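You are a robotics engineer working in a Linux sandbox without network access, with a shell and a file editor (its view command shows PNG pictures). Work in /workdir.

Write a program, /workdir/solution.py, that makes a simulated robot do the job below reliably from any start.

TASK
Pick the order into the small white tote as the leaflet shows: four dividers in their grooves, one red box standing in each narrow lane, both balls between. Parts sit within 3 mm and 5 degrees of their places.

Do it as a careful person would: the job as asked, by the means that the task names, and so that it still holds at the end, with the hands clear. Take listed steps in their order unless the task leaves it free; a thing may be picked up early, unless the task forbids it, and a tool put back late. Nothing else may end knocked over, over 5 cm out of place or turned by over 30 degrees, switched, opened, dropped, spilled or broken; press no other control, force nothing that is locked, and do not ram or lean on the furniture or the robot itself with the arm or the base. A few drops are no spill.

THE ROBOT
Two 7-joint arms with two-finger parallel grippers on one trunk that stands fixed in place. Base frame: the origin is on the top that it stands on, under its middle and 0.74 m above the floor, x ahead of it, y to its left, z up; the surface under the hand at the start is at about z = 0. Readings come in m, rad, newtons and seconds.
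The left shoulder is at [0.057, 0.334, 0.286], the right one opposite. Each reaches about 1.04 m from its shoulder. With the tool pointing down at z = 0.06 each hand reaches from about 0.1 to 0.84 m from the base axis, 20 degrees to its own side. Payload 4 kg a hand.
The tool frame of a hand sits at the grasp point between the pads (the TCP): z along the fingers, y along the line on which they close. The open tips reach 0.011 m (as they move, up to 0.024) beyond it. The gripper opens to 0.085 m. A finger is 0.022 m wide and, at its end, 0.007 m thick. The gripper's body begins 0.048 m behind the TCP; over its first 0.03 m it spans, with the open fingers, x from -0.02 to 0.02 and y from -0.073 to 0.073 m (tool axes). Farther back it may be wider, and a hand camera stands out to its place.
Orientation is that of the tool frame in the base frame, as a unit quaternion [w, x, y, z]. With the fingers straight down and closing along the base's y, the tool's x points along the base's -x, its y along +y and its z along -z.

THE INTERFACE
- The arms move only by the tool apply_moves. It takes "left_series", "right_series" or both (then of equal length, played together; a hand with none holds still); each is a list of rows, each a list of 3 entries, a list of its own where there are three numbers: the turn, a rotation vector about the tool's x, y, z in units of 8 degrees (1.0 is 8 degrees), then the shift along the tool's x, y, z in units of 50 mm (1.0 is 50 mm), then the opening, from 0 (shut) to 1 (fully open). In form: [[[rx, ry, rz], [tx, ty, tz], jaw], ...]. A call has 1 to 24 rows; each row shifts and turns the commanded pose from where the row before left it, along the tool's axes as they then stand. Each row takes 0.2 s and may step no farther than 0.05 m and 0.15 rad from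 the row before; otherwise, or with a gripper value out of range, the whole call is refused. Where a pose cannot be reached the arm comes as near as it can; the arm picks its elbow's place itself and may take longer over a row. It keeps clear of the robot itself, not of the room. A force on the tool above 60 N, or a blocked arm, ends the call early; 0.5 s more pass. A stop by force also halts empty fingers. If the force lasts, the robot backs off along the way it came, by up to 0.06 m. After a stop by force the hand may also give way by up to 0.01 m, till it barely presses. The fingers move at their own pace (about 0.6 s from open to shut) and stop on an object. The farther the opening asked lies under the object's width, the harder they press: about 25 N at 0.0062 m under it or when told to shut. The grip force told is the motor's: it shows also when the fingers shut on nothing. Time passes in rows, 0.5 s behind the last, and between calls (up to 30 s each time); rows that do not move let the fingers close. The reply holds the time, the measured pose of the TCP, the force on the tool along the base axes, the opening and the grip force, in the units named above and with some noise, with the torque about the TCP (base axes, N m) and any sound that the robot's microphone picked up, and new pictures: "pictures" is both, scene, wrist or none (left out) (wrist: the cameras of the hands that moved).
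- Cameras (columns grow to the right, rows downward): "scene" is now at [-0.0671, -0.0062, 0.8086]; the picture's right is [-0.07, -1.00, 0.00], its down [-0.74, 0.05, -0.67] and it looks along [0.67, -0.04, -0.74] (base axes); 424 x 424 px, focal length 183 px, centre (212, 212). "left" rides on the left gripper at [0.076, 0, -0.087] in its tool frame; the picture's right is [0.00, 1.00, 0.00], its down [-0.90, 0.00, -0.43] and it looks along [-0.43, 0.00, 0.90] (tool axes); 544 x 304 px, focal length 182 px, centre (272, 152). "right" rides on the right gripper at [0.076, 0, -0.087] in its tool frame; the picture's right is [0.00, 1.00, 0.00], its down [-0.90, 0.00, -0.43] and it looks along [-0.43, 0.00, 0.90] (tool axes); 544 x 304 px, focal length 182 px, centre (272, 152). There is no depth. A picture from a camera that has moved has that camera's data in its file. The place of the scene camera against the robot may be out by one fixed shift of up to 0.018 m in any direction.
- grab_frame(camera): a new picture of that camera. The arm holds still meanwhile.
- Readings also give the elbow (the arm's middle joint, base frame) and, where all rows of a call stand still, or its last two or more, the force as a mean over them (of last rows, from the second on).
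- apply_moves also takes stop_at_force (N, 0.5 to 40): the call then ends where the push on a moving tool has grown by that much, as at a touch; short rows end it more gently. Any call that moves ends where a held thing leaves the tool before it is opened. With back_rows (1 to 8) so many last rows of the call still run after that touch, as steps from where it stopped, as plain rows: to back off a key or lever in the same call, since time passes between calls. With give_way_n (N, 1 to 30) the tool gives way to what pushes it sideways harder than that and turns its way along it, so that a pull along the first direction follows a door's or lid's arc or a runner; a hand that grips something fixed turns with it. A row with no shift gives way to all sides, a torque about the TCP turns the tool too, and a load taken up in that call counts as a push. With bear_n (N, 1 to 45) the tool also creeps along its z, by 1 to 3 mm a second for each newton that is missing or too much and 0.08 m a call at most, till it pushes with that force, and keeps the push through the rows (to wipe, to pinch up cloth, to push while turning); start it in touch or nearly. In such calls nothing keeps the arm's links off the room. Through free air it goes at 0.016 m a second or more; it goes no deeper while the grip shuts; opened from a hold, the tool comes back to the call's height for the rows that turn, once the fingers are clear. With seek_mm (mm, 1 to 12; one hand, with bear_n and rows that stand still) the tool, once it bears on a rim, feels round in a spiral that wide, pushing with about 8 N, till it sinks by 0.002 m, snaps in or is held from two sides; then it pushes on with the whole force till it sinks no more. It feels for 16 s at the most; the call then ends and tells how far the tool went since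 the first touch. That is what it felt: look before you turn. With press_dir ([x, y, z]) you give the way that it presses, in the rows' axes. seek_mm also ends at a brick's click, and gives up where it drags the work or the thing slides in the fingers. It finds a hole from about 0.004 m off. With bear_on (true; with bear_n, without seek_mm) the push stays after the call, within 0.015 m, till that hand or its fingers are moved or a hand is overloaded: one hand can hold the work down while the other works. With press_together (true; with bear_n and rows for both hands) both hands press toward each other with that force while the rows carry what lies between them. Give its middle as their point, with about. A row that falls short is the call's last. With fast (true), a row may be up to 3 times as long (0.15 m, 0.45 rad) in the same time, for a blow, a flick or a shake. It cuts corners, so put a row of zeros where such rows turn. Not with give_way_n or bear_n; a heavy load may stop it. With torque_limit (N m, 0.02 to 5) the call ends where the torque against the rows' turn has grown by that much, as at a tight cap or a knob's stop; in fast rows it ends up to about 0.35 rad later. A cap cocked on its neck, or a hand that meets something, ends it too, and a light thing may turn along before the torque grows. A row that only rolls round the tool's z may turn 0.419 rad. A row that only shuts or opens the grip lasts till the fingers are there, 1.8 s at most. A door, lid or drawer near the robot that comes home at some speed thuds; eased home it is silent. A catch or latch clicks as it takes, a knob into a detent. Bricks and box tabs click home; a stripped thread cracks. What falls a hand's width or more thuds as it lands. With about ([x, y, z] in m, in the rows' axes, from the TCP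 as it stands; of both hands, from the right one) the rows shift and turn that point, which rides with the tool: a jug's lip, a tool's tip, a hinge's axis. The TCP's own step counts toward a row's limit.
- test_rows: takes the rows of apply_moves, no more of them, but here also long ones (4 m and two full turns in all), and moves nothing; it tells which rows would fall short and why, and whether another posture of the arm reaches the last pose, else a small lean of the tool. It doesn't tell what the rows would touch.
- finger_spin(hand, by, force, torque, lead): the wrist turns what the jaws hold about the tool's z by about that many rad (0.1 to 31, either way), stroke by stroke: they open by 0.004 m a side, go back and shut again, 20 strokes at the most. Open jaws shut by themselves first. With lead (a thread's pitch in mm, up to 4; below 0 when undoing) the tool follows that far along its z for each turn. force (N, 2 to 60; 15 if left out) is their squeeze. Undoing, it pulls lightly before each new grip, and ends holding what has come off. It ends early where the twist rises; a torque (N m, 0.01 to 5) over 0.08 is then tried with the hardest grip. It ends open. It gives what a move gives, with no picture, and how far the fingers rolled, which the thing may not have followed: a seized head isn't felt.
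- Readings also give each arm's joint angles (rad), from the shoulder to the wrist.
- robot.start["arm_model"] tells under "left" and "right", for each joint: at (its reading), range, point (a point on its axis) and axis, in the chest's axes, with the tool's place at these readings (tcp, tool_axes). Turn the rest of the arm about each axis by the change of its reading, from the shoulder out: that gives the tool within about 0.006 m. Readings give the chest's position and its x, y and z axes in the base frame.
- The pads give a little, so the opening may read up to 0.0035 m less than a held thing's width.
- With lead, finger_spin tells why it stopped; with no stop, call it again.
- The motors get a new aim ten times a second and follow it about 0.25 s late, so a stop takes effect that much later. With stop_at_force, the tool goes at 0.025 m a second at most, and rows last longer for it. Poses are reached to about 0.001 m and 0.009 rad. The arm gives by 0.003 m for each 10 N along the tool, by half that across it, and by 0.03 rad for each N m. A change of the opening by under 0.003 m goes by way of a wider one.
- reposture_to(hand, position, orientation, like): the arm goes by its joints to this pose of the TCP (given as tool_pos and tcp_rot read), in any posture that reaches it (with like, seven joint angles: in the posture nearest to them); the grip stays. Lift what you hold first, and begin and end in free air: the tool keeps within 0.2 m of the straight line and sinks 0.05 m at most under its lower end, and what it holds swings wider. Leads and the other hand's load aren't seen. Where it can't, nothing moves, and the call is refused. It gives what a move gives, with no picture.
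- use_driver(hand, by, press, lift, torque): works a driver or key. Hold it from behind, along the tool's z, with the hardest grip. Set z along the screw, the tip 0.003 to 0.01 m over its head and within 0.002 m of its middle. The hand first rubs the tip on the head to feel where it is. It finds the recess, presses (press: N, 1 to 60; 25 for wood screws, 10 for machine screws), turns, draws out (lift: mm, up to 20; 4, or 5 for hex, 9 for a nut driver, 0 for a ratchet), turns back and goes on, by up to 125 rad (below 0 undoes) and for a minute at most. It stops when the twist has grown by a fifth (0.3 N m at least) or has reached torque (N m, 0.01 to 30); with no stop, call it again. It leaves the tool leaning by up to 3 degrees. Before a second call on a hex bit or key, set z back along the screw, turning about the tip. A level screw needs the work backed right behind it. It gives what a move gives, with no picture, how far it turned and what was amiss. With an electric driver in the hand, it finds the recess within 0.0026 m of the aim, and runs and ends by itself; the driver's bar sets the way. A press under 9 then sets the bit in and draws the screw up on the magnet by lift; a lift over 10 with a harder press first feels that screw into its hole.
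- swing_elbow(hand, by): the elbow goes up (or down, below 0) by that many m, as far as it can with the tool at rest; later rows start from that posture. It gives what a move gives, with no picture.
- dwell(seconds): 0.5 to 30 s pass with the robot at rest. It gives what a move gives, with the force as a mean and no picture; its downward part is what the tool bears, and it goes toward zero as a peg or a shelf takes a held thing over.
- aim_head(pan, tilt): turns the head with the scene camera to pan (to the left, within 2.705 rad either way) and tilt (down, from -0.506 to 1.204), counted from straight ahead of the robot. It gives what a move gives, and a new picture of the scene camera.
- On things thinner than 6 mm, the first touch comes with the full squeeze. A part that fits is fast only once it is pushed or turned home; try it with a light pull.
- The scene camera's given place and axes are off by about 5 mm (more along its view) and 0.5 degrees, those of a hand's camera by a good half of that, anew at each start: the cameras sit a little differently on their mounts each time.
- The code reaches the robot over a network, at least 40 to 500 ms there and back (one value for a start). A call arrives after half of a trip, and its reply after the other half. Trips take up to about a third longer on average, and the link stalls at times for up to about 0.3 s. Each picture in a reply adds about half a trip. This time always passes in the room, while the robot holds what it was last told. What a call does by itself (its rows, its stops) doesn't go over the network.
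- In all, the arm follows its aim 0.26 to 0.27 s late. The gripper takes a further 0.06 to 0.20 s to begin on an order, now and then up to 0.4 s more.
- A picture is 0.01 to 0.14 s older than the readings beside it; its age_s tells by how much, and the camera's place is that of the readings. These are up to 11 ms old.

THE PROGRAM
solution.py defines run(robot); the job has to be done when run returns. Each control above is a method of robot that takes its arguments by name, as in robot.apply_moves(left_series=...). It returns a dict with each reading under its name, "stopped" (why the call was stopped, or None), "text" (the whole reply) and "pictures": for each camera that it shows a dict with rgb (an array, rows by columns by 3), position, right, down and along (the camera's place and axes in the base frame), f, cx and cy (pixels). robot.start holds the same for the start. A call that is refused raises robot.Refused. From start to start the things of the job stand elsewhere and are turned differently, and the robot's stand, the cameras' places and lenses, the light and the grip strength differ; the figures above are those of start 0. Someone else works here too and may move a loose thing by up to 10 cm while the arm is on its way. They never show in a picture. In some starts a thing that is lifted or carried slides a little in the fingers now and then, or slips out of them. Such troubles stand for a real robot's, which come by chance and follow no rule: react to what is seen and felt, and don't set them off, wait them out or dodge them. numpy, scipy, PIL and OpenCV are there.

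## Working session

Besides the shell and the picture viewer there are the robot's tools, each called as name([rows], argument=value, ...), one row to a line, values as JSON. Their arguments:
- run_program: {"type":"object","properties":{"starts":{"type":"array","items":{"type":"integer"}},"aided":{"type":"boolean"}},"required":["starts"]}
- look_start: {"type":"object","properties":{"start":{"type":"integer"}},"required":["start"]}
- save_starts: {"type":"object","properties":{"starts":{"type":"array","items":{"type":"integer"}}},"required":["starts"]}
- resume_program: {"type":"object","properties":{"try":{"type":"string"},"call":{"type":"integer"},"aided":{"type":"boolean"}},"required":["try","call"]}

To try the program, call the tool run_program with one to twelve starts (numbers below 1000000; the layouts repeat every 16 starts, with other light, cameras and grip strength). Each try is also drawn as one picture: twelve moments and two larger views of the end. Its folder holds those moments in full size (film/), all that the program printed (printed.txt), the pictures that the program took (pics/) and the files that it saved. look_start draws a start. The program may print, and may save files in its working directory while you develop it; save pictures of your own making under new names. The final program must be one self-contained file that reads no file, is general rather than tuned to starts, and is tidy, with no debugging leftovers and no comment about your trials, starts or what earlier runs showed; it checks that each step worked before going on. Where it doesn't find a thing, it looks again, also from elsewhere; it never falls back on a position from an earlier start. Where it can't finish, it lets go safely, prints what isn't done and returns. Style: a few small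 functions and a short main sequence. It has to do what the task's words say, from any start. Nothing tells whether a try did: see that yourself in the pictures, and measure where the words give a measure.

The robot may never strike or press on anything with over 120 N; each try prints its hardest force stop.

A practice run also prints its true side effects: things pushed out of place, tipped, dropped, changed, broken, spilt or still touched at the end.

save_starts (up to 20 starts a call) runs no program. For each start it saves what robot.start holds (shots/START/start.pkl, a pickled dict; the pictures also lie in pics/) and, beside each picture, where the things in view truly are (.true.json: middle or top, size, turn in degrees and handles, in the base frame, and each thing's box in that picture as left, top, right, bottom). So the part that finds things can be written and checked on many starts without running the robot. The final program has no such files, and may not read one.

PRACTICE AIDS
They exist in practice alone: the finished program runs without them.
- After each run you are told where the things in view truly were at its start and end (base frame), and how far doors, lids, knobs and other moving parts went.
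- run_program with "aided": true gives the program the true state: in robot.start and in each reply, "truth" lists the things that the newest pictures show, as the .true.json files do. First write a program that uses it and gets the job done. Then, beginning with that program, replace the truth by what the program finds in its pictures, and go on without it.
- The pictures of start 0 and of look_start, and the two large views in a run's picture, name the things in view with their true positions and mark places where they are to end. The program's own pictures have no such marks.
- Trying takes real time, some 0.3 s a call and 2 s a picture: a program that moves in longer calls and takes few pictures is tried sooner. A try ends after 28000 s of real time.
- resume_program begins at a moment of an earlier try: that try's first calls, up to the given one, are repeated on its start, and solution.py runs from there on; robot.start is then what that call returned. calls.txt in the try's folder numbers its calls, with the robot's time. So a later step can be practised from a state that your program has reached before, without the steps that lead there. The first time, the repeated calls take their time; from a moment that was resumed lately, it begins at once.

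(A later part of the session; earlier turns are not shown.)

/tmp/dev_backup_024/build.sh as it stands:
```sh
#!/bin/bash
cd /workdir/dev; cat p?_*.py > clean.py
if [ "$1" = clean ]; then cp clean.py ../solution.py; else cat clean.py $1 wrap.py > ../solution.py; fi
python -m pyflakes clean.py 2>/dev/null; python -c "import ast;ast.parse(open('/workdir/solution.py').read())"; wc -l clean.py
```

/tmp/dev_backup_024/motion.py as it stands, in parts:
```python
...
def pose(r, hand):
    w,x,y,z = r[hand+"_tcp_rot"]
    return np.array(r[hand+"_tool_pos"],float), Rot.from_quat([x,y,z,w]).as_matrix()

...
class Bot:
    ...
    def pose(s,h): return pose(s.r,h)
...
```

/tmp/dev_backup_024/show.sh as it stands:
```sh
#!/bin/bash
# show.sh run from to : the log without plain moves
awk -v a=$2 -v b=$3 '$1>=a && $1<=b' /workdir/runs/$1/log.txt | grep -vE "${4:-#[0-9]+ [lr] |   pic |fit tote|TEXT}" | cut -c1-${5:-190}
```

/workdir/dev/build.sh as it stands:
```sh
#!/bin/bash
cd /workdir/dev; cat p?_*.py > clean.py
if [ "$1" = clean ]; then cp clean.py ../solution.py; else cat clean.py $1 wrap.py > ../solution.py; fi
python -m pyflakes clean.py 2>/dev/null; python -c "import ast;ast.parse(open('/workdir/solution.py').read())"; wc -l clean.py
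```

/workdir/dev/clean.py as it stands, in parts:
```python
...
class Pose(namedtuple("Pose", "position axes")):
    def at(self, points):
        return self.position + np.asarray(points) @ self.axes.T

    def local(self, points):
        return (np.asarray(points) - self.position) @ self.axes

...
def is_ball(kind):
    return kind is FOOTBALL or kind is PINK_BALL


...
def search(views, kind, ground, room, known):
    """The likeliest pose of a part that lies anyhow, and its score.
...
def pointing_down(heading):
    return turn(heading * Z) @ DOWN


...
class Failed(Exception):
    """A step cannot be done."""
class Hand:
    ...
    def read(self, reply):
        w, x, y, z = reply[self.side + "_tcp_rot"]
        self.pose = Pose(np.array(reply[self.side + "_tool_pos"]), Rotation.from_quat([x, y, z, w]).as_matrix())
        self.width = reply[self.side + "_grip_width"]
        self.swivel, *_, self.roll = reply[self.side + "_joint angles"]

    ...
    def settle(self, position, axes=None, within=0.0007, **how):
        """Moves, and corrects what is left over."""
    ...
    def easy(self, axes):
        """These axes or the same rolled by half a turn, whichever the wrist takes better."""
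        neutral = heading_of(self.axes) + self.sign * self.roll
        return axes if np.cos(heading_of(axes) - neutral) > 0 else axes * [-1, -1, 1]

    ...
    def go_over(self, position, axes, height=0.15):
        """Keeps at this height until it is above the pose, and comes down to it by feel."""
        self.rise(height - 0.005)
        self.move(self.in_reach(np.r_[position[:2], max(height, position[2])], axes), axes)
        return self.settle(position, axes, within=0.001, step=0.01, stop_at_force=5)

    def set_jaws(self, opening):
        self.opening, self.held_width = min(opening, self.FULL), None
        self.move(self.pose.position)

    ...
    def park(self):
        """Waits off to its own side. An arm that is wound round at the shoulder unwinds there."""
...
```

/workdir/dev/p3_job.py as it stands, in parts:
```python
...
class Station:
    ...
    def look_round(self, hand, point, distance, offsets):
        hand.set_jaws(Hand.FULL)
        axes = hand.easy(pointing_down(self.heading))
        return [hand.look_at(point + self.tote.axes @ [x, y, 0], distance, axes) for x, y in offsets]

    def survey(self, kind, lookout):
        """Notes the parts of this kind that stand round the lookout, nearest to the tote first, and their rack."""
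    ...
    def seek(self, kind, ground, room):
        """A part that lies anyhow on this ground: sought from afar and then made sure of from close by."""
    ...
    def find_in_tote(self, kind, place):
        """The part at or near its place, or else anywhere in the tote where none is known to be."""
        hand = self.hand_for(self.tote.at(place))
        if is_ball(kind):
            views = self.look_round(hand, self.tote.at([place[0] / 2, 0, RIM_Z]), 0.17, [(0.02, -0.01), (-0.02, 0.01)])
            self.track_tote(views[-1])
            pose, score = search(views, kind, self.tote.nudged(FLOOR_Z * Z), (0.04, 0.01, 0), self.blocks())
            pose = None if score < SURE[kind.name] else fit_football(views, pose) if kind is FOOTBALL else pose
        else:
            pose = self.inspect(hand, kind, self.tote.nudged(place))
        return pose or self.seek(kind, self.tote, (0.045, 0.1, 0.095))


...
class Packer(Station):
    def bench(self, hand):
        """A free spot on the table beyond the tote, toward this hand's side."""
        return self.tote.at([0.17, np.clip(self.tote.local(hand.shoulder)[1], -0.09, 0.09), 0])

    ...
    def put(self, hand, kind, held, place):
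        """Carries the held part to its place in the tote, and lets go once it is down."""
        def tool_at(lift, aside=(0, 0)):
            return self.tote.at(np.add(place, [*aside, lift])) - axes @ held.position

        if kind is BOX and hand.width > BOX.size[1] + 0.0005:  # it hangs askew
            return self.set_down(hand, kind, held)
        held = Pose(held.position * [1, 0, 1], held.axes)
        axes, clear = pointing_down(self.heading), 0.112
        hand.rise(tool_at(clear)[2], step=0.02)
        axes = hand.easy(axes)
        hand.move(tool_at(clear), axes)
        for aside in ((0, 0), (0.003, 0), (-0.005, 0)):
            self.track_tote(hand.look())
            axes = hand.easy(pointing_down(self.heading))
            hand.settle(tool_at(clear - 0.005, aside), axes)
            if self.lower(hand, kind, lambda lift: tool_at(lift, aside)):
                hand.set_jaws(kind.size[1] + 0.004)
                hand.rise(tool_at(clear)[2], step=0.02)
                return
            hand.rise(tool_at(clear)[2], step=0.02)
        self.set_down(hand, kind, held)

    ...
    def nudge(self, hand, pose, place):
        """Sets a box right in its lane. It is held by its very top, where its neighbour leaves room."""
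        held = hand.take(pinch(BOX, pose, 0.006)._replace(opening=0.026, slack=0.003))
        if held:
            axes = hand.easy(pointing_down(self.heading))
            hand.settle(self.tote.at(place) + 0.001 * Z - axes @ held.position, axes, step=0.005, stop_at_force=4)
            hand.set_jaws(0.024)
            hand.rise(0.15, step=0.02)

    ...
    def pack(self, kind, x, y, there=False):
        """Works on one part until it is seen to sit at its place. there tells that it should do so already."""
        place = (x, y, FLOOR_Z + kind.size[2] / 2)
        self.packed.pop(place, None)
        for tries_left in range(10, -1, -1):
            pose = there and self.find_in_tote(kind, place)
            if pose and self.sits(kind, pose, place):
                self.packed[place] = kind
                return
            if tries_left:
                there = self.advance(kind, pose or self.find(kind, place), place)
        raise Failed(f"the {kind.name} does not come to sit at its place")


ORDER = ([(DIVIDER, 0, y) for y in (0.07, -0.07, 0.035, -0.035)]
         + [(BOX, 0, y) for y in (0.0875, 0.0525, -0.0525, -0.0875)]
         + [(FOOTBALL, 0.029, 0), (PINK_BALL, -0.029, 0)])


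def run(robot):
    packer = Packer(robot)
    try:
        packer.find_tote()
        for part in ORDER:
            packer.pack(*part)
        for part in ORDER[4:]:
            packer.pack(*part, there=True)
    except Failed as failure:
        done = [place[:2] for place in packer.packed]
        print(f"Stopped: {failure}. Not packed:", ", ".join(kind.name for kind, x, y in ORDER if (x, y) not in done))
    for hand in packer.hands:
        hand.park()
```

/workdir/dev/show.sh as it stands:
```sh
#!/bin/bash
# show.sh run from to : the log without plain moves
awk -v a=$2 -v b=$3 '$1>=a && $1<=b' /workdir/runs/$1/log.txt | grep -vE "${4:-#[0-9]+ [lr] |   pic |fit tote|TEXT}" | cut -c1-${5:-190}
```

```bash
cd /workdir && for f in runs/00[5-9]*/ runs/01[0-6]*/; do g=$f/log.txt; [ -f $g ] || g=$f/printed.txt; n=$(grep -c "left the tool" $g); b=$(grep -ciE "ball" $g); [ "$n" != 0 ] && echo "$f $n $(grep -nE "left the tool" $g | cut -c1-14 | tr '\n' ' ') firstball $(grep -niE "(pack|put|take|ball).*ball" $g | head -1 | cut -c1-40)"; done; for r in 026_start57 026_start62; do dev/show.sh $r 0 2000 | grep -A12 DROP | grep -E "DROP|search" | cut -c1-110; done; dev/show.sh 026_start56 500 1300 | grep -E "DROP|search f" | cut -c1-110
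```

```text
runs/006_start8/ 1 105:stopped st  firstball 1:{'stopped': None, 'text': 'every row i
runs/008_start1/ 1 33:STOPPED sto  firstball 
runs/008_start6/ 1 7:STOPPED stop  firstball 
runs/012_start11/ 1 89: 116.2    T  firstball 
runs/013_start26/ 1 167: 246.2      firstball 
runs/013_start31/ 1 126: 180.8      firstball 
runs/016_start1/ 2 69: 118.1    T 333: 555.2      firstball 399: 668.5 > pack #347 football 0.029
runs/016_start2/ 1 317: 474.5      firstball 422: 614.6 > pack #358 football 0.029
runs/016_start37/ 1 239: 344.9      firstball 395: 556.3 > pack #335 football 0.029
runs/016_start6/ 2 38:  70.1    T 117: 184.4      firstball 
 586.5 DROP 0.2179077598762037
 595.9 search pink ball -0.72 at [39.9  9.8 30. ] up  err [   7.2 -122.8    5. ] yaw 16.0 tilt 168 room (0.04,
 614.9 search pink ball 0.09 at [-20.9  67.9  92.6] up  err [-53.7 -64.8  67.6] yaw -22.4 tilt 168 room (0.045
 639.6 search pink ball 0.15 at [ 30.8 130.9  25.8] up  err [-2.  -1.7  0.8] yaw -11.7 tilt 168 room (0.14, 0.
 663.6 search pink ball 0.83 at [ 31.7 132.6  25.2] up  err [-1.1  0.   0.2] yaw 35.7 tilt 168 room (0.14, 0.1
 686.1 search pink ball 0.79 at [ 32.  132.2  25.5] up  err [-0.9 -0.4  0.5] yaw -11.3 tilt 168 room (0.06, 0.
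 733.2 search pink ball 0.94 at [-29.9   0.8  30. ] up  err [-0.6  0.6  0. ] yaw -9.7 tilt 161 room (0.04, 0.0
 746.3 EV D D D D off[-2, 0, 0] nudge R R R R F DROP217 SLIP(put) P elbow 0.52
 490.8 DROP 0.15228275970728347
 499.5 search football -0.37 at [-39.1  -7.4  30. ] up  err [-124.6 -171.9    5. ] yaw -12.5 tilt 45 room (0.0
 522.5 search football -0.01 at [10.8 70.6 73.3] up  err [-74.7 -93.8  48.3] yaw -16.7 tilt 45 room (0.045, 0.
 551.1 search football 0.06 at [ 83.6 150.5  31.3] up  err [ -2.1 -13.7   6.3] yaw -6.2 tilt 45 room (0.14, 0.
 576.5 search football 0.73 at [ 87.1 163.2  25.1] up  err [ 1.4 -1.1  0.1] yaw 18.1 tilt 45 room (0.14, 0.15,
 601.8 search football 0.75 at [ 86.2 163.3  26.3] up  err [ 0.5 -1.   1.3] yaw -2.5 tilt 45 room (0.06, 0.06,
 649.7 search football 0.34 at [30.  -1.9 30. ] up  err [ 1.3 -1.3  0. ] yaw -3.3 tilt 42 room (0.04, 0.01, 0)
 752.3 EV D D D D R R R R DROP152 SLIP(put) F P elbow 0.53
 676.6 search football 0.37 at [123.9 220.2  30.6] up  err [ 0.5 -0.9  1.6] yaw -2.2 tilt 46 room (0.14, 0.15,
 701.9 search football 0.77 at [123.2 219.3  28.5] up  err [-0.2 -1.8 -0.5] yaw 36.2 tilt 46 room (0.06, 0.06,
 728.8 DROP 0.12366363435440036
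 745.6 search football -0.35 at [-39.8  -9.9  30. ] up  err [-120.  -122.4  -70. ] yaw -16.3 tilt 30 room (0.0
 767.1 search football -0.05 at [-33.5  65.4  74.8] up  err [-114.4  -47.   -25.2] yaw -38.1 tilt 30 room (0.0
 790.7 search football -0.18 at [ 73.  126.4  54.8] up  err [ -8.5  15.  -45.2] yaw -4.8 tilt 30 room (0.14, 0
 821.6 search football -0.37 at [-110.   120.2   52.5] up  err [-191.4    7.1  -47.5] yaw 19.2 tilt 30 room (0
 848.3 search football -0.33 at [-110.  -126.    54.7] up  err [-189.1 -239.1  -45.3] yaw -27.2 tilt 30 room (
 875.5 search football -0.11 at [55.1 94.8 54.9] up  err [-26.1 -16.8 -45.1] yaw 28.7 tilt 30 room (0.14, 0.15
 910.0 search football -0.19 at [145.8 383.   25.1] up  err [ 61.9 272.3 -74.9] yaw 12.6 tilt 30 room (0.14, 0
 942.9 search football -0.18 at [ 168.9 -453.4   25. ] up  err [  92.7 -564.   -75. ] yaw 32.3 tilt 30 room (0
 974.3 search football -0.38 at [ 56.2 120.   52. ] up  err [-25.3   8.4 -48. ] yaw -43.8 tilt 30 room (0.14, 
1005.4 search football -0.27 at [ 300.  -288.    25.1] up  err [ 222.3 -397.3  -74.9] yaw 18.2 tilt 30 room (0
1038.0 search football -0.33 at [-195.8  101.8   25.2] up  err [-277.1  -12.1  -74.8] yaw -22.7 tilt 30 room (
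1067.2 search football -0.32 at [-210.6 -108.4   25.2] up  err [-289.9 -222.4  -74.8] yaw 42.5 tilt 30 room (0
1094.3 search football -0.34 at [-231.9 -148.2   47.5] up  err [-310.8 -262.4  -52.5] yaw -41.8 tilt 30 room (
1244.9 EV bench D D D fallen over D R R R R DROP123 SLIP(put) FAILED(ootball is to be found) off[-1, -2, 0] ro
```

```bash
cd /workdir && cat > dev/t_ins.py <<'E'
import re,glob,sys
n={}
for f in sorted(glob.glob('/workdir/runs/*/log.txt')):
    name=f.split('/')[-2]
    if name[:3]<sys.argv[1]: continue
    L=open(f).read().split('\n')
    idx=[i for i,l in enumerate(L) if re.search(r'> put #',l)]
    for i in idx:
        kind=L[i].split(None,5)[-1]; T=[]; te=[]
        for j in range(i+1,len(L)):
            if ' > ' in L[j] or 'SLIP' in L[j] or 'fit divider' in L[j] or 'fit red' in L[j]: break
            if 'fit tote' in L[j]: te.append(re.search(r'err (\[.*?\]) yaw (\S+)',L[j]).group(1,2))
            if 'TEXT touch' in L[j]:
                m=re.search(r'\[(.*?)\] err \[(.*?)\].*F (\[.*\])',L[j+1]); a=[float(v) for v in m[1].split()]; e=[float(v) for v in m[2].split()]
                T.append((round(a[0]),round(a[1]),round(e[2]-12)))
        if 'ball' in kind or not T: continue
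        n[kind,len(T)]=n.get((kind,len(T)),0)+1
        if len(T)>1: print(name,kind,T,te[0])
print(n)
E
python dev/t_ins.py 016
```

```text
016_start6 divider [(0, -35, 68), (0, -35, 67), (0, -34, 63), (0, -36, 60), (2, -35, 56), (-2, -35, 46)] ('[ 0.9 -0.8  0. ]', '-0.1')
017_start19 divider [(0, -35, 58), (3, -35, 70), (-5, -35, 3)] ('[-0.1 -1.8  0. ]', '0.3')
017_start24 divider [(10, -35, 11), (5, -35, 10)] ('[-1.6 -1.8 -1. ]', '0.2')
018_start28 divider [(10, -35, 58), (13, -35, 2)] ('[1.1 0.4 0. ]', '0.3')
019_start22 divider [(0, -35, 48), (3, -35, 67), (-5, -35, 0)] ('[-1.  -0.4  0. ]', '0.0')
020_start27 divider [(0, -70, 26), (3, -70, 26), (-5, -70, 26)] ('[ 0.5 -0.1  0. ]', '-0.3')
026_start56 divider [(0, 70, 56), (3, 70, 56), (-5, 70, 69)] ('[-0.2 -1.9  0. ]', '0.3')
026_start56 divider [(0, 35, 58), (3, 35, 69), (-5, 35, 0)] ('[ 0.1 -3.4  0. ]', '0.6')
{('divider', 1): 212, ('red box', 1): 166, ('divider', 6): 1, ('divider', 3): 5, ('divider', 2): 2}
```

```bash
cd /workdir && grep "fit tote" runs/026_start56/log.txt | cut -c1-175 | head -22
```

```text
  19.1 fit tote [478.2   0.6   0. ] 0.04 seen 0.88 moved [4.2 3.6 0. ] err [3.2 0.6 0. ] yaw 0.0 tilt 0
  34.6 fit tote [474.8  -0.6   0. ] 0.19 seen 0.81 moved [-3.3 -1.3  0. ] err [-0.2 -0.6  0. ] yaw 0.2 tilt 0 [ 1.9  1.5 -0.2 -7.4 -0.5 -7.5]
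  61.2 fit tote [474.8  -1.9   0. ] 0.27 seen 0.76 moved [-0.  -1.3  0. ] err [-0.2 -1.9  0. ] yaw 0.3 tilt 0
  69.0 fit tote [475.9  -1.8   0. ] 0.73 seen 0.79 moved [1.1 0.1 0. ] err [-0.1 -0.8  0. ] yaw -0.3 tilt 0
  79.3 fit tote [477.3  -1.9   0. ] 0.20 seen 0.77 moved [ 1.3 -0.1  0. ] err [ 0.3 -1.9  0. ] yaw 0.2 tilt 0
 106.4 fit tote [477.1  -1.5   0. ] 0.27 seen 0.81 moved [-0.1  0.4  0. ] err [ 0.1 -1.5  0. ] yaw 0.3 tilt 0
 116.6 fit tote [476.8  -4.4   0. ] -0.39 seen 0.54 moved [2.7 3.1 0. ] err [-0.2 -4.4  0. ] yaw -0.4 tilt 0
 132.5 fit tote [476.2  -1.1   0. ] 0.08 seen 0.77 moved [-0.6  3.3  0. ] err [-0.8 -1.1  0. ] yaw 0.1 tilt 0 [-1.1  1.4 -4.4 -0.3  0.5 -8. ]
 181.0 fit tote [477.1  -2.3   0. ] 0.19 seen 0.79 moved [ 0.9 -1.1  0. ] err [ 0.1 -2.3  0. ] yaw 0.2 tilt 0
 193.4 fit tote [477.   -2.3   0. ] 0.33 seen 0.76 moved [-0.1 -0.   0. ] err [-0.  -1.3  0. ] yaw 0.3 tilt 0
 211.3 fit tote [476.4  -2.    0. ] 0.40 seen 0.84 moved [-0.6  0.2  0. ] err [-0.6 -1.   0. ] yaw 0.4 tilt 0
 236.0 fit tote [475.6  -2.3   0. ] 0.27 seen 0.89 moved [-0.8 -0.2  0. ] err [-1.4 -1.3  0. ] yaw 0.3 tilt 0
 258.3 fit tote [477.1  -4.4   0. ] 0.64 seen 0.66 moved [ 1.4 -2.1  0. ] err [ 0.1 -3.4  0. ] yaw 0.6 tilt 0
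 267.7 fit tote [477.   -2.7   0. ] 0.37 seen 0.87 moved [-0.   1.7  0. ] err [ 0.  -1.7  0. ] yaw 0.4 tilt 0
 277.2 fit tote [477.1  -2.3   0. ] 0.18 seen 0.81 moved [0.1 0.4 0. ] err [ 0.1 -1.3  0. ] yaw 0.2 tilt 0
 289.8 fit tote [474.3  -2.6   0. ] 0.57 seen 0.81 moved [-2.8 -0.3  0. ] err [ 0.3 -1.6  0. ] yaw 0.6 tilt 0
 466.3 fit tote [473.3  -2.    0. ] 0.50 seen 0.89 moved [-1.   0.6  0. ] err [-0.7 -1.   0. ] yaw 0.5 tilt 0
 481.0 fit tote [473.9  -2.    0. ] 0.51 seen 0.87 moved [ 0.6 -0.1  0. ] err [-1.1 -1.   0. ] yaw 0.5 tilt 0
 525.4 fit tote [474.1  -2.3   0. ] 0.55 seen 0.79 moved [ 0.2 -0.2  0. ] err [-0.9 -1.3  0. ] yaw 0.5 tilt 0
 549.0 fit tote [474.9  -2.2   0. ] 0.61 seen 0.85 moved [0.8 0.  0. ] err [-0.1 -1.2  0. ] yaw 0.6 tilt 0
 570.7 fit tote [473.6  -1.3   0. ] 0.56 seen 0.74 moved [-1.3  0.9  0. ] err [-1.4 -0.3  0. ] yaw 0.6 tilt 0
 590.9 fit tote [474.8  -2.5   0. ] 0.62 seen 0.80 moved [ 1.2 -1.2  0. ] err [-0.2 -1.5  0. ] yaw 0.6 tilt 0
```

```bash
cd /workdir && cat > dev/t_lag.py <<'E'
import re,glob,sys,numpy as np
np.set_printoptions(suppress=True,precision=2)
R={}
for f in sorted(glob.glob('/workdir/runs/*/log.txt')):
    name=f.split('/')[-2]
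    if name[:3]<sys.argv[1] or int(name.split('start')[1])%16==6: continue
    L=open(f).read().split('\n')
    for i in [i for i,l in enumerate(L) if re.search(r'> put #',l)]:
        side,kind=L[i].split(None,4)[-1].split(None,1); te=[]
        for j in range(i+1,len(L)):
            if ' > ' in L[j] or 'SLIP' in L[j]: break
            if 'fit tote' in L[j]: te.append([float(v) for v in re.search(r'err \[(.*?)\]',L[j])[1].split()[:2]]+[float(re.search(r'yaw (\S+)',L[j])[1])])
        if len(te)==2: R.setdefault((side,kind),[]).append(te)
for k,v in R.items():
    v=np.array(v); print(k,len(v),'first mean',v[:,0].mean(0),'sd',v[:,0].std(0),'| inspect mean',v[:,1].mean(0),'sd',v[:,1].std(0))
E
python dev/t_lag.py 018
```

```text
('left', 'divider') 113 first mean [ 0.08 -0.23 -0.05] sd [0.49 0.76 0.25] | inspect mean [ 0.05 -0.17 -0.05] sd [0.6  0.74 0.26]
('right', 'divider') 20 first mean [-0.05 -0.42 -0.07] sd [0.73 0.84 0.21] | inspect mean [ 0.01 -0.33 -0.08] sd [0.63 0.51 0.21]
('right', 'red box') 116 first mean [ 0.15 -0.06 -0.01] sd [0.87 0.98 0.23] | inspect mean [ 0.17 -0.2  -0.02] sd [0.66 0.9  0.27]
('left', 'football') 10 first mean [ 0.54 -0.18 -0.09] sd [0.39 0.87 0.25] | inspect mean [ 0.04 -0.01 -0.09] sd [0.45 0.81 0.24]
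('left', 'pink ball') 16 first mean [-0.04 -0.29 -0.1 ] sd [0.42 0.94 0.29] | inspect mean [ 0.04 -0.26 -0.11] sd [0.68 0.9  0.29]
('left', 'red box') 18 first mean [-0.07  0.01 -0.01] sd [0.45 0.83 0.28] | inspect mean [-0.16 -0.02 -0.06] sd [0.64 0.83 0.3 ]
```

```bash
cd /workdir/dev && python - <<'E'
p=open('p3_job.py').read()
p=p.replace("for aside in ((0, 0), (0.003, 0), (-0.005, 0)):","for aside in ((0, 0), (0, 0.0015), (0, -0.0015), (0.003, 0), (-0.003, 0)):")
p=p.replace("        return pose or self.seek(kind, self.tote, (0.045, 0.1, 0.095))","        return pose or self.seek(kind, self.tote, (0.09, 0.13, 0.095) if is_ball(kind) else (0.045, 0.1, 0.095))")
p=p.replace('''            axes = hand.easy(pointing_down(self.heading))
            hand.settle(self.tote.at(place) + 0.001 * Z - axes @ held.position, axes, step=0.005, stop_at_force=4)
''','''            axes = hand.easy(pointing_down(self.heading))
            aim = place + 0.001 * Z + (place - self.tote.local(pose.position)) * Y / 2
            hand.settle(self.tote.at(aim) - axes @ held.position, axes, step=0.005, stop_at_force=4)
''')
p=p.replace('''        """Sets a box right in its lane. It is held by its very top, where its neighbour leaves room."""
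''','''        """Sets a box right in its lane. It is held by its very top, where its neighbour leaves room.

        Across the lane it is taken a little farther than seems right, as the camera may be what put it off.
        """
''')
p=p.replace('''        raise Failed(f"the {kind.name} does not come to sit at its place")
''','''        raise Failed(f"the {kind.name} does not come to sit at its place")

    def finish(self):
        """Lays down what a hand may still hold, and takes the hands clear."""
        for hand in self.hands:
            if hand.held_width:
                hand.held_width = None
                hand.go_over(self.bench(hand) + 0.025 * Z, hand.easy(pointing_down(self.heading)), height=0.24)
                hand.set_jaws(Hand.FULL)
            hand.park()
''')
p=p.replace('''    except Failed as failure:
''','''    except (Failed, robot.Refused) as failure:
''')
p=p.replace('''    for hand in packer.hands:
        hand.park()
''','''    packer.finish()
''')
open('p3_job.py','w').write(p)
E
tail -20 p3_job.py; ./build.sh
```

```text
            hand.park()


ORDER = ([(DIVIDER, 0, y) for y in (0.07, -0.07, 0.035, -0.035)]
         + [(BOX, 0, y) for y in (0.0875, 0.0525, -0.0525, -0.0875)]
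         + [(FOOTBALL, 0.029, 0), (PINK_BALL, -0.029, 0)])


def run(robot):
    packer = Packer(robot)
    try:
        packer.find_tote()
        for part in ORDER:
            packer.pack(*part)
        for part in ORDER[4:]:
            packer.pack(*part, there=True)
    except (Failed, robot.Refused) as failure:
        done = [place[:2] for place in packer.packed]
        print(f"Stopped: {failure}. Not packed:", ", ".join(kind.name for kind, x, y in ORDER if (x, y) not in done))
    packer.finish()
1018 clean.py
```

run_program(starts=[64,65,66,67,68,69,70,71,72,73], aided=true)

```text
start 64: the program ran to its end; ended at 684 s after 431 calls; force stops 0; side effects: none; picture: runs/027_start64/film.png
truly, at the start (base frame, m): short divider middle [0.44, 0.209, 0.036], turned 90.0 degrees; short divider middle [0.44, 0.251, 0.036], turned 90.0 degrees; short divider middle [0.44, 0.299, 0.036], turned 90.0 degrees; short divider middle [0.44, 0.341, 0.036], turned 90.0 degrees; small red box middle [0.475, -0.372, 0.05], turned -180.0 degrees; small red box middle [0.475, -0.317, 0.05], turned -180.0 degrees; small red box middle [0.475, -0.262, 0.05], turned -180.0 degrees; small red box middle [0.475, -0.207, 0.05], turned -180.0 degrees; toy football middle [0.595, 0.22, 0.029], turned 100.0 degrees; toy ball middle [0.595, 0.31, 0.029], turned 100.0 degrees; leaflet middle [0.212, -0.005, 0.133], turned 77.0 degrees; small order tote middle [0.475, 0.0, 0.038], turned 90.0 degrees
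truly, at the end (base frame, m): short divider middle [0.474, 0.068, 0.036], turned 90.0 degrees; short divider middle [0.476, -0.072, 0.036], turned 90.0 degrees; short divider middle [0.475, 0.034, 0.036], turned 90.0 degrees; short divider middle [0.475, -0.037, 0.036], turned 90.0 degrees; small red box middle [0.475, -0.09, 0.05], turned -179.0 degrees; small red box middle [0.474, -0.053, 0.05], turned -180.0 degrees; small red box middle [0.475, 0.052, 0.05], turned -180.0 degrees; small red box middle [0.475, 0.087, 0.05], turned -180.0 degrees; toy football middle [0.505, -0.003, 0.03], turned 100.0 degrees; toy ball middle [0.446, -0.002, 0.03], turned 100.0 degrees
 675.0 EV D D D D R R R R F P R R R off[2, 1, 0] nudge R F P elbow 0.55
 679.9 END d1 d1 d1 d0 r1 r2 r2 r2 f2 p0

start 65: the program ran to its end; ended at 642 s after 435 calls; force stops 0; side effects: none; picture: runs/027_start65/film.png
truly, at the start (base frame, m): short divider middle [0.44, 0.309, 0.036], turned 90.0 degrees; short divider middle [0.44, 0.351, 0.036], turned 90.0 degrees; short divider middle [0.44, 0.399, 0.036], turned 90.0 degrees; short divider middle [0.44, 0.441, 0.036], turned 90.0 degrees; small red box middle [0.475, -0.273, 0.05], turned 180.0 degrees; small red box middle [0.475, -0.218, 0.05], turned 180.0 degrees; small red box middle [0.475, -0.163, 0.05], turned 180.0 degrees; small red box middle [0.475, -0.108, 0.05], turned 180.0 degrees; toy football middle [0.595, 0.32, 0.029], turned 100.0 degrees; toy ball middle [0.595, 0.41, 0.029], turned 100.0 degrees; leaflet middle [0.197, -0.021, 0.133], turned 100.0 degrees; small order tote middle [0.475, 0.1, 0.038], turned 90.0 degrees
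truly, at the end (base frame, m): short divider middle [0.474, 0.169, 0.036], turned 90.0 degrees; short divider middle [0.475, 0.029, 0.036], turned 90.0 degrees; short divider middle [0.476, 0.133, 0.036], turned 90.0 degrees; short divider middle [0.474, 0.063, 0.036], turned 90.0 degrees; small red box middle [0.473, 0.011, 0.05], turned 180.0 degrees; small red box middle [0.474, 0.046, 0.05], turned 179.0 degrees; small red box middle [0.474, 0.152, 0.05], turned 180.0 degrees; small red box middle [0.475, 0.187, 0.05], turned 180.0 degrees; toy football middle [0.503, 0.098, 0.03], turned 95.0 degrees; toy ball middle [0.445, 0.098, 0.03], turned 100.0 degrees
 634.3 EV D D D D R off[1, -2, 0] nudge R R R off[2, -1, 0] roll F P R R R R F P elbow 0.52
 638.9 END d1 d1 d1 d1 r2 r1 r2 r2 f1 p1

start 66: the program ran to its end; ended at 730 s after 420 calls; force stops 0; side effects: none; picture: runs/027_start66/film.png
truly, at the start (base frame, m): short divider middle [0.39, 0.259, 0.036], turned 90.0 degrees; short divider middle [0.39, 0.301, 0.036], turned 90.0 degrees; short divider middle [0.39, 0.349, 0.036], turned 90.0 degrees; short divider middle [0.39, 0.391, 0.036], turned 90.0 degrees; small red box middle [0.425, -0.322, 0.05], turned -180.0 degrees; small red box middle [0.425, -0.267, 0.05], turned -180.0 degrees; small red box middle [0.425, -0.212, 0.05], turned -180.0 degrees; small red box middle [0.425, -0.157, 0.05], turned -180.0 degrees; toy football middle [0.545, 0.27, 0.029], turned 100.0 degrees; toy ball middle [0.545, 0.36, 0.029], turned 100.0 degrees; small order tote middle [0.425, 0.05, 0.038], turned 90.0 degrees; leaflet middle [0.2, -0.04, 0.133], turned 86.0 degrees
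truly, at the end (base frame, m): short divider middle [0.426, 0.119, 0.036], turned 90.0 degrees; short divider middle [0.426, -0.021, 0.036], turned 90.0 degrees; short divider middle [0.425, 0.084, 0.036], turned 90.0 degrees; short divider middle [0.426, 0.015, 0.036], turned 90.0 degrees; small red box middle [0.426, -0.038, 0.05], turned 180.0 degrees; small red box middle [0.427, -0.003, 0.05], turned -180.0 degrees; small red box middle [0.425, 0.101, 0.05], turned -179.0 degrees; small red box middle [0.425, 0.136, 0.05], turned -180.0 degrees; toy football middle [0.455, 0.049, 0.03], turned 101.0 degrees; toy ball middle [0.398, 0.049, 0.03], turned 100.0 degrees
 722.2 EV D D D D R R R tool SLIP(put) R F P R R R R F P elbow 0.56
 726.6 END d1 d1 d1 d1 r1 r1 r1 r1 f0 p1

start 67: the program ran to its end; ended at 706 s after 403 calls; force stops 0; side effects: none; picture: runs/027_start67/film.png
truly, at the start (base frame, m): short divider middle [0.39, 0.259, 0.036], turned 90.0 degrees; short divider middle [0.39, 0.301, 0.036], turned 90.0 degrees; short divider middle [0.39, 0.349, 0.036], turned 90.0 degrees; short divider middle [0.39, 0.391, 0.036], turned 90.0 degrees; small red box middle [0.425, -0.323, 0.05], turned 180.0 degrees; small red box middle [0.425, -0.268, 0.05], turned 180.0 degrees; small red box middle [0.425, -0.213, 0.05], turned 180.0 degrees; small red box middle [0.425, -0.158, 0.05], turned 180.0 degrees; toy football middle [0.545, 0.27, 0.029], turned 100.0 degrees; toy ball middle [0.545, 0.36, 0.029], turned 100.0 degrees; leaflet middle [0.195, -0.017, 0.133], turned 81.0 degrees; small order tote middle [0.425, 0.05, 0.038], turned 90.0 degrees
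truly, at the end (base frame, m): short divider middle [0.426, 0.118, 0.036], turned 90.0 degrees; short divider middle [0.425, -0.023, 0.036], turned 90.0 degrees; short divider middle [0.425, 0.083, 0.036], turned 90.0 degrees; short divider middle [0.426, 0.013, 0.036], turned 90.0 degrees; small red box middle [0.425, -0.04, 0.05], turned 180.0 degrees; small red box middle [0.425, -0.005, 0.05], turned -180.0 degrees; small red box middle [0.424, 0.102, 0.05], turned -180.0 degrees; small red box middle [0.424, 0.136, 0.05], turned -180.0 degrees; toy football middle [0.455, 0.049, 0.03], turned 100.0 degrees; toy ball middle [0.397, 0.047, 0.03], turned 99.0 degrees
 698.1 EV D D D D R R R R F P R R R R F P elbow 0.56
 702.5 END d1 d1 d0 d1 r1 r1 r2 r1 f1 p1

start 68: the program ran to its end; ended at 695 s after 376 calls; force stops 0; side effects: none; picture: runs/027_start68/film.png
truly, at the start (base frame, m): short divider middle [0.44, 0.209, 0.036], turned 90.0 degrees; short divider middle [0.44, 0.251, 0.036], turned 90.0 degrees; short divider middle [0.44, 0.299, 0.036], turned 90.0 degrees; short divider middle [0.44, 0.341, 0.036], turned 90.0 degrees; small red box middle [0.475, -0.372, 0.05], turned -180.0 degrees; small red box middle [0.475, -0.317, 0.05], turned -180.0 degrees; small red box middle [0.475, -0.262, 0.05], turned -180.0 degrees; small red box middle [0.475, -0.207, 0.05], turned -180.0 degrees; toy football middle [0.595, 0.22, 0.029], turned 100.0 degrees; toy ball middle [0.595, 0.31, 0.029], turned 100.0 degrees; small order tote middle [0.475, 0.0, 0.038], turned 90.0 degrees; leaflet middle [0.21, -0.05, 0.133], turned 93.0 degrees
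truly, at the end (base frame, m): short divider middle [0.475, 0.069, 0.036], turned 90.0 degrees; short divider middle [0.475, -0.071, 0.036], turned 90.0 degrees; short divider middle [0.476, 0.034, 0.036], turned 90.0 degrees; short divider middle [0.475, -0.036, 0.036], turned 90.0 degrees; small red box middle [0.476, -0.088, 0.05], turned -179.0 degrees; small red box middle [0.475, -0.054, 0.05], turned -180.0 degrees; small red box middle [0.476, 0.052, 0.05], turned -180.0 degrees; small red box middle [0.475, 0.087, 0.05], turned -180.0 degrees; toy football middle [0.505, 0.0, 0.03], turned 101.0 degrees; toy ball middle [0.446, -0.001, 0.03], turned 101.0 degrees
 685.6 EV D D D D R R R R F P R R R R F P elbow 0.56
 690.8 END d1 d1 d1 d1 r1 r2 r1 r1 f1 p1

start 69: the program ran to its end; ended at 605 s after 384 calls; force stops 0; side effects: none; picture: runs/027_start69/film.png
truly, at the start (base frame, m): short divider middle [0.44, 0.259, 0.036], turned 90.0 degrees; short divider middle [0.44, 0.301, 0.036], turned 90.0 degrees; short divider middle [0.44, 0.349, 0.036], turned 90.0 degrees; short divider middle [0.44, 0.391, 0.036], turned 90.0 degrees; small red box middle [0.475, -0.323, 0.05], turned 180.0 degrees; small red box middle [0.475, -0.268, 0.05], turned 180.0 degrees; small red box middle [0.475, -0.213, 0.05], turned 180.0 degrees; small red box middle [0.475, -0.158, 0.05], turned 180.0 degrees; toy football middle [0.595, 0.27, 0.029], turned 100.0 degrees; toy ball middle [0.595, 0.36, 0.029], turned 100.0 degrees; small order tote middle [0.475, 0.05, 0.038], turned 90.0 degrees; leaflet middle [0.204, -0.017, 0.133], turned 79.0 degrees
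truly, at the end (base frame, m): short divider middle [0.476, 0.118, 0.036], turned 90.0 degrees; short divider middle [0.476, -0.021, 0.036], turned 90.0 degrees; short divider middle [0.476, 0.083, 0.036], turned 90.0 degrees; short divider middle [0.476, 0.012, 0.036], turned 90.0 degrees; small red box middle [0.476, -0.04, 0.05], turned -180.0 degrees; small red box middle [0.476, -0.004, 0.05], turned 180.0 degrees; small red box middle [0.476, 0.1, 0.05], turned -180.0 degrees; small red box middle [0.475, 0.136, 0.05], turned -180.0 degrees; toy football middle [0.506, 0.048, 0.03], turned 100.0 degrees; toy ball middle [0.448, 0.047, 0.03], turned 100.0 degrees
 596.0 EV D D D D R R R R F P R R R R F P elbow 0.54
 600.7 END d0 d1 d0 d1 r1 r1 r1 r1 f1 p1

start 70: the program ran to its end; ended at 563 s after 358 calls; force stops 0; side effects: none; picture: runs/027_start70/film.png
truly, at the start (base frame, m): short divider middle [0.53, 0.402, 0.036], turned 45.0 degrees; short divider middle [0.559, 0.432, 0.036], turned 45.0 degrees; short divider middle [0.594, 0.466, 0.036], turned 45.0 degrees; short divider middle [0.623, 0.495, 0.036], turned 45.0 degrees; small red box middle [0.143, -0.034, 0.05], turned 135.0 degrees; small red box middle [0.182, 0.005, 0.05], turned 135.0 degrees; small red box middle [0.221, 0.044, 0.05], turned 135.0 degrees; small red box middle [0.26, 0.083, 0.05], turned 135.0 degrees; toy football middle [0.647, 0.3, 0.029], turned 55.0 degrees; toy ball middle [0.711, 0.364, 0.029], turned 55.0 degrees; leaflet middle [0.246, 0.54, 0.133], turned 42.0 degrees; small order tote middle [0.407, 0.23, 0.038], turned 45.0 degrees
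truly, at the end (base frame, m): short divider middle [0.454, 0.278, 0.036], turned 45.0 degrees; short divider middle [0.355, 0.179, 0.036], turned 45.0 degrees; short divider middle [0.43, 0.253, 0.036], turned 45.0 degrees; short divider middle [0.381, 0.204, 0.036], turned 45.0 degrees; small red box middle [0.343, 0.168, 0.05], turned 135.0 degrees; small red box middle [0.368, 0.193, 0.05], turned 136.0 degrees; small red box middle [0.443, 0.265, 0.05], turned 135.0 degrees; small red box middle [0.466, 0.29, 0.05], turned 135.0 degrees; toy football middle [0.426, 0.208, 0.03], turned 55.0 degrees; toy ball middle [0.385, 0.249, 0.03], turned 55.0 degrees; leaflet middle [0.246, 0.54, 0.133], turned 42.0 degrees; small order tote middle [0.405, 0.229, 0.038], turned 45.0 degrees
 557.2 EV D D D D R R R R F P R R R R F P elbow 0.46
 560.7 END d1 d1 d1 d1 r1 r1 r2 r1 f1 p1

start 71: the program ran to its end; ended at 675 s after 425 calls; force stops 0; side effects: none; picture: runs/027_start71/film.png
truly, at the start (base frame, m): short divider middle [0.44, 0.309, 0.036], turned 90.0 degrees; short divider middle [0.44, 0.351, 0.036], turned 90.0 degrees; short divider middle [0.44, 0.399, 0.036], turned 90.0 degrees; short divider middle [0.44, 0.441, 0.036], turned 90.0 degrees; small red box middle [0.475, -0.273, 0.05], turned 180.0 degrees; small red box middle [0.475, -0.218, 0.05], turned 180.0 degrees; small red box middle [0.475, -0.163, 0.05], turned 180.0 degrees; small red box middle [0.475, -0.108, 0.05], turned 180.0 degrees; toy football middle [0.595, 0.32, 0.029], turned 100.0 degrees; toy ball middle [0.595, 0.41, 0.029], turned 100.0 degrees; leaflet middle [0.22, -0.01, 0.133], turned 87.0 degrees; small order tote middle [0.475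, 0.1, 0.038], turned 90.0 degrees
truly, at the end (base frame, m): short divider middle [0.475, 0.171, 0.036], turned 89.0 degrees; short divider middle [0.474, 0.031, 0.036], turned 89.0 degrees; short divider middle [0.476, 0.136, 0.036], turned 90.0 degrees; short divider middle [0.474, 0.066, 0.036], turned 89.0 degrees; small red box middle [0.475, 0.013, 0.05], turned 180.0 degrees; small red box middle [0.475, 0.05, 0.05], turned 180.0 degrees; small red box middle [0.475, 0.155, 0.05], turned 179.0 degrees; small red box middle [0.476, 0.189, 0.05], turned 180.0 degrees; toy football middle [0.505, 0.102, 0.03], turned 100.0 degrees; toy ball middle [0.445, 0.102, 0.03], turned 100.0 degrees
 667.4 EV D D D D R off[1, -2, 0] nudge R R R F P R R R R F P elbow 0.52
 671.3 END d1 d0 d1 d1 r1 r2 r2 r1 f2 p1

start 72: the program ran to its end; ended at 1134 s after 763 calls; force stops 0; side effects: none; picture: runs/027_start72/film.png
truly, at the start (base frame, m): short divider middle [0.44, 0.209, 0.036], turned 90.0 degrees; short divider middle [0.44, 0.251, 0.036], turned 90.0 degrees; short divider middle [0.44, 0.299, 0.036], turned 90.0 degrees; short divider middle [0.44, 0.341, 0.036], turned 90.0 degrees; small red box middle [0.475, -0.372, 0.05], turned -180.0 degrees; small red box middle [0.475, -0.317, 0.05], turned -180.0 degrees; small red box middle [0.475, -0.262, 0.05], turned -180.0 degrees; small red box middle [0.475, -0.207, 0.05], turned -180.0 degrees; toy football middle [0.595, 0.22, 0.029], turned 100.0 degrees; toy ball middle [0.595, 0.31, 0.029], turned 100.0 degrees; small order tote middle [0.475, 0.0, 0.038], turned 90.0 degrees; leaflet middle [0.208, 0.033, 0.133], turned 97.0 degrees
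truly, at the end (base frame, m): short divider middle [0.472, 0.072, 0.036], turned 90.0 degrees; short divider middle [0.474, -0.068, 0.036], turned 90.0 degrees; short divider middle [0.473, 0.038, 0.036], turned 90.0 degrees; short divider middle [0.473, -0.033, 0.036], turned 90.0 degrees; small red box middle [0.474, -0.05, 0.05], turned 0.0 degrees; small red box middle [0.473, 0.053, 0.05], turned -180.0 degrees; small red box middle [0.473, -0.087, 0.05], turned -180.0 degrees; small red box middle [0.474, 0.088, 0.05], turned 180.0 degrees; toy football middle [0.503, 0.001, 0.03], turned 100.0 degrees; toy ball middle [0.443, 0.001, 0.03], turned 100.0 degrees
1125.1 EV D D D D R SLIP(put) tool off[-1, -6, 0] nudge miss off[-1, -7, 0] nudge miss off[-1, -6, 0] nudge miss off[-1, -7, 0] nudge miss off[-1, -6, 0] nudge miss off[-2, -7, 0] nudge miss off[-3, 19, 43] fallen bench hang0 tool SLIP(put) R tool SLIP(put) fallen shift fallen bench hang0 R R F P off[-2, -4, 0] nudge off[-1, 3, 0] nudge R R R R F P elbow 0.47
1130.0 END d1 d1 d1 d0 r1 r2 r2 r2 f1 p1

start 73: the program ran to its end; ended at 846 s after 599 calls; force stops 0; side effects: none; picture: runs/027_start73/film.png
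truly, at the start (base frame, m): short divider middle [0.44, 0.309, 0.036], turned 90.0 degrees; short divider middle [0.44, 0.351, 0.036], turned 90.0 degrees; short divider middle [0.44, 0.399, 0.036], turned 90.0 degrees; short divider middle [0.44, 0.441, 0.036], turned 90.0 degrees; small red box middle [0.475, -0.272, 0.05], turned -180.0 degrees; small red box middle [0.475, -0.217, 0.05], turned -180.0 degrees; small red box middle [0.475, -0.162, 0.05], turned -180.0 degrees; small red box middle [0.475, -0.107, 0.05], turned -180.0 degrees; toy football middle [0.595, 0.32, 0.029], turned 100.0 degrees; toy ball middle [0.595, 0.41, 0.029], turned 100.0 degrees; leaflet middle [0.215, -0.02, 0.133], turned 108.0 degrees; small order tote middle [0.475, 0.1, 0.038], turned 90.0 degrees
truly, at the end (base frame, m): short divider middle [0.475, 0.169, 0.036], turned 90.0 degrees; short divider middle [0.474, 0.029, 0.036], turned 90.0 degrees; short divider middle [0.475, 0.134, 0.036], turned 90.0 degrees; short divider middle [0.475, 0.064, 0.036], turned 90.0 degrees; small red box middle [0.475, 0.046, 0.05], turned 180.0 degrees; small red box middle [0.475, 0.01, 0.05], turned -180.0 degrees; small red box middle [0.475, 0.154, 0.05], turned 180.0 degrees; small red box middle [0.474, 0.186, 0.05], turned 180.0 degrees; toy football middle [0.504, 0.099, 0.03], turned 100.0 degrees; toy ball middle [0.446, 0.098, 0.03], turned 100.0 degrees
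 839.4 EV D D D tool SLIP(put) D R R tool SLIP(put) tool R R F P off[-1, -5, 0] nudge off[1, 2, 0] nudge R off[0, -3, 0] nudge R off[0, -4, 0] nudge off[0, 3, 0] nudge R R F P elbow 0.53
 843.0 END d1 d1 d1 d1 r2 r[0, -2, 0] r2 r2 f1 p2
```

```bash
cd /workdir; dev/show.sh 027_start73 560 850 "#[0-9]+ [lr] |   pic |TEXT|spot|> take|> sits" | cut -c1-140 | tail -42
```

```text
 669.3 > choose #455 left
 669.3    grasp (array([119.7, 311. ,  16.9]), [0.0, 0.0, -1.0], 0.068, 0.05, 'part at', array([10.4, -6. ,  0.3]))
 692.1 > put #464 left pink ball
 696.3 fit tote [474.9  99.4   0. ] -0.24 seen 0.55 moved [ 0.  -0.6  0. ] err [-0.1 -0.6  0. ] yaw -0.2 tilt 0
 711.0 fit tote [475.5  99.7   0. ] -0.16 seen 0.39 moved [0.6 0.4 0. ] err [ 0.5 -0.3  0. ] yaw -0.2 tilt 0
 711.0 search pink ball 0.94 at [-29.   -1.7  30. ] up  err [0.5 0.1 0. ] yaw -5.7 tilt 47 room (0.04, 0.01, 0) 6s
 711.0 > pack #482 red box 0.0875
 719.6 fit tote [475.1 100.2   0. ] -0.17 seen 0.64 moved [-0.4  0.5  0. ] err [0.1 0.2 0. ] yaw -0.2 tilt 0
 719.6 fit red box [474.8 183.1  50. ] 0.13 seen 0.93 moved [-1.  -4.2  0. ] err [ 0.8  0.1 -0. ] yaw 0.1 tilt 90
 719.6 > nudge #485 left
 735.9 fit tote [474.8 100.1   0. ] -0.11 seen 0.66 moved [-0.3 -0.1  0. ] err [-0.2  0.1  0. ] yaw -0.1 tilt 0
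 735.9 fit red box [475.8 189.5  50. ] -0.70 seen 0.99 moved [0.5 1.8 0. ] err [ 0.8  0.5 -0. ] yaw -0.7 tilt 90
 735.9 > nudge #502 left
 754.8 fit tote [475.1 100.3   0. ] -0.17 seen 0.64 moved [0.3 0.2 0. ] err [0.1 0.3 0. ] yaw -0.2 tilt 0
 754.8 fit red box [475.2 186.6  50. ] -0.36 seen 0.99 moved [ 0.3 -1.   0. ] err [ 1.2  0.6 -0. ] yaw -0.4 tilt 90
 754.8 > pack #522 red box 0.0525
 756.9 fit tote [475.   99.8   0. ] -0.09 seen 0.63 moved [-0.  -0.5  0. ] err [ 0.  -0.2  0. ] yaw -0.1 tilt 0
 756.9 fit red box [475.4 148.9  50. ] 0.18 seen 0.99 moved [ 0.2 -3.9  0. ] err [ 1.4 -0.1 -0. ] yaw -0.8 tilt 90
 756.9 > nudge #525 left
 775.1 fit tote [475.1  99.9   0. ] -0.11 seen 0.64 moved [0.  0.1 0. ] err [ 0.1 -0.1  0. ] yaw -0.1 tilt 0
 775.1 fit red box [475.8 154.   50. ] -0.38 seen 0.96 moved [0.7 1.7 0. ] err [ 0.8 -0.  -0. ] yaw -0.4 tilt 90
 775.1 > pack #544 red box -0.0525
 777.6 fit tote [475.2 100.1   0. ] -0.11 seen 0.64 moved [0.2 0.1 0. ] err [0.2 0.1 0. ] yaw -0.1 tilt 0
 777.6 fit red box [475.6  43.5  50. ] -1.00 seen 0.97 moved [ 0.6 -3.9  0. ] err [ 0.6  0.5 -0. ] yaw 0.0 tilt 90
 777.6 > nudge #547 left
 792.1 fit tote [475.5 100.2   0. ] -0.16 seen 0.61 moved [0.3 0.1 0. ] err [0.5 0.2 0. ] yaw -0.2 tilt 0
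 792.1 fit red box [475.4  50.4  50. ] -0.81 seen 0.97 moved [0.3 2.8 0. ] err [ 0.4  0.4 -0. ] yaw 0.2 tilt 90
 792.1 > nudge #561 left
 807.2 fit tote [475.4 100.3   0. ] -0.13 seen 0.64 moved [-0.1  0.1  0. ] err [0.4 0.3 0. ] yaw -0.1 tilt 0
 807.2 fit red box [475.8  46.3  50. ] -0.58 seen 0.94 moved [ 0.5 -1.4  0. ] err [ 0.8  0.3 -0. ] yaw -0.6 tilt 90
 807.2 > pack #576 red box -0.0875
 809.4 fit tote [475.7 100.    0. ] -0.15 seen 0.65 moved [ 0.3 -0.3  0. ] err [ 0.7 -0.   0. ] yaw -0.2 tilt 0
 809.4 fit red box [475.9  10.8  50. ] -0.25 seen 0.75 moved [ 0.6 -2.   0. ] err [ 0.9  0.8 -0. ] yaw -0.3 tilt 90
 809.4 > pack #579 football 0.029
 815.5 fit tote [475.   99.6   0. ] 0.02 seen 0.42 moved [-0.7 -0.4  0. ] err [ 0.  -0.4  0. ] yaw 0.0 tilt 0
 815.5 search football 0.27 at [28.2  1.1 30. ] up  err [-0.8  1.8 -0. ] yaw -42.5 tilt 47 room (0.04, 0.01, 0) 9s
 815.5 polish football [29.6  0.2 30. ] err [ 0.6  0.8 -0. ] yaw 44.9 tilt 47
 815.5 > pack #586 pink ball -0.029
 829.4 fit tote [475.2  99.9   0. ] -0.23 seen 0.40 moved [0.1 0.3 0. ] err [ 0.2 -0.1  0. ] yaw -0.2 tilt 0
 829.4 search pink ball 0.94 at [-29.1  -1.7  30. ] up  err [ 0.1  0.4 -0. ] yaw 35.8 tilt 47 room (0.04, 0.01, 0) 6s
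 839.4 EV D D D tool SLIP(put) D R R tool SLIP(put) tool R R F P off[-1, -5, 0] nudge off[1, 2, 0] nudge R off[0, -3, 0] nudge R off[0, -4, 
 843.0 END d1 d1 d1 d1 r2 r[0, -2, 0] r2 r2 f1 p2
```

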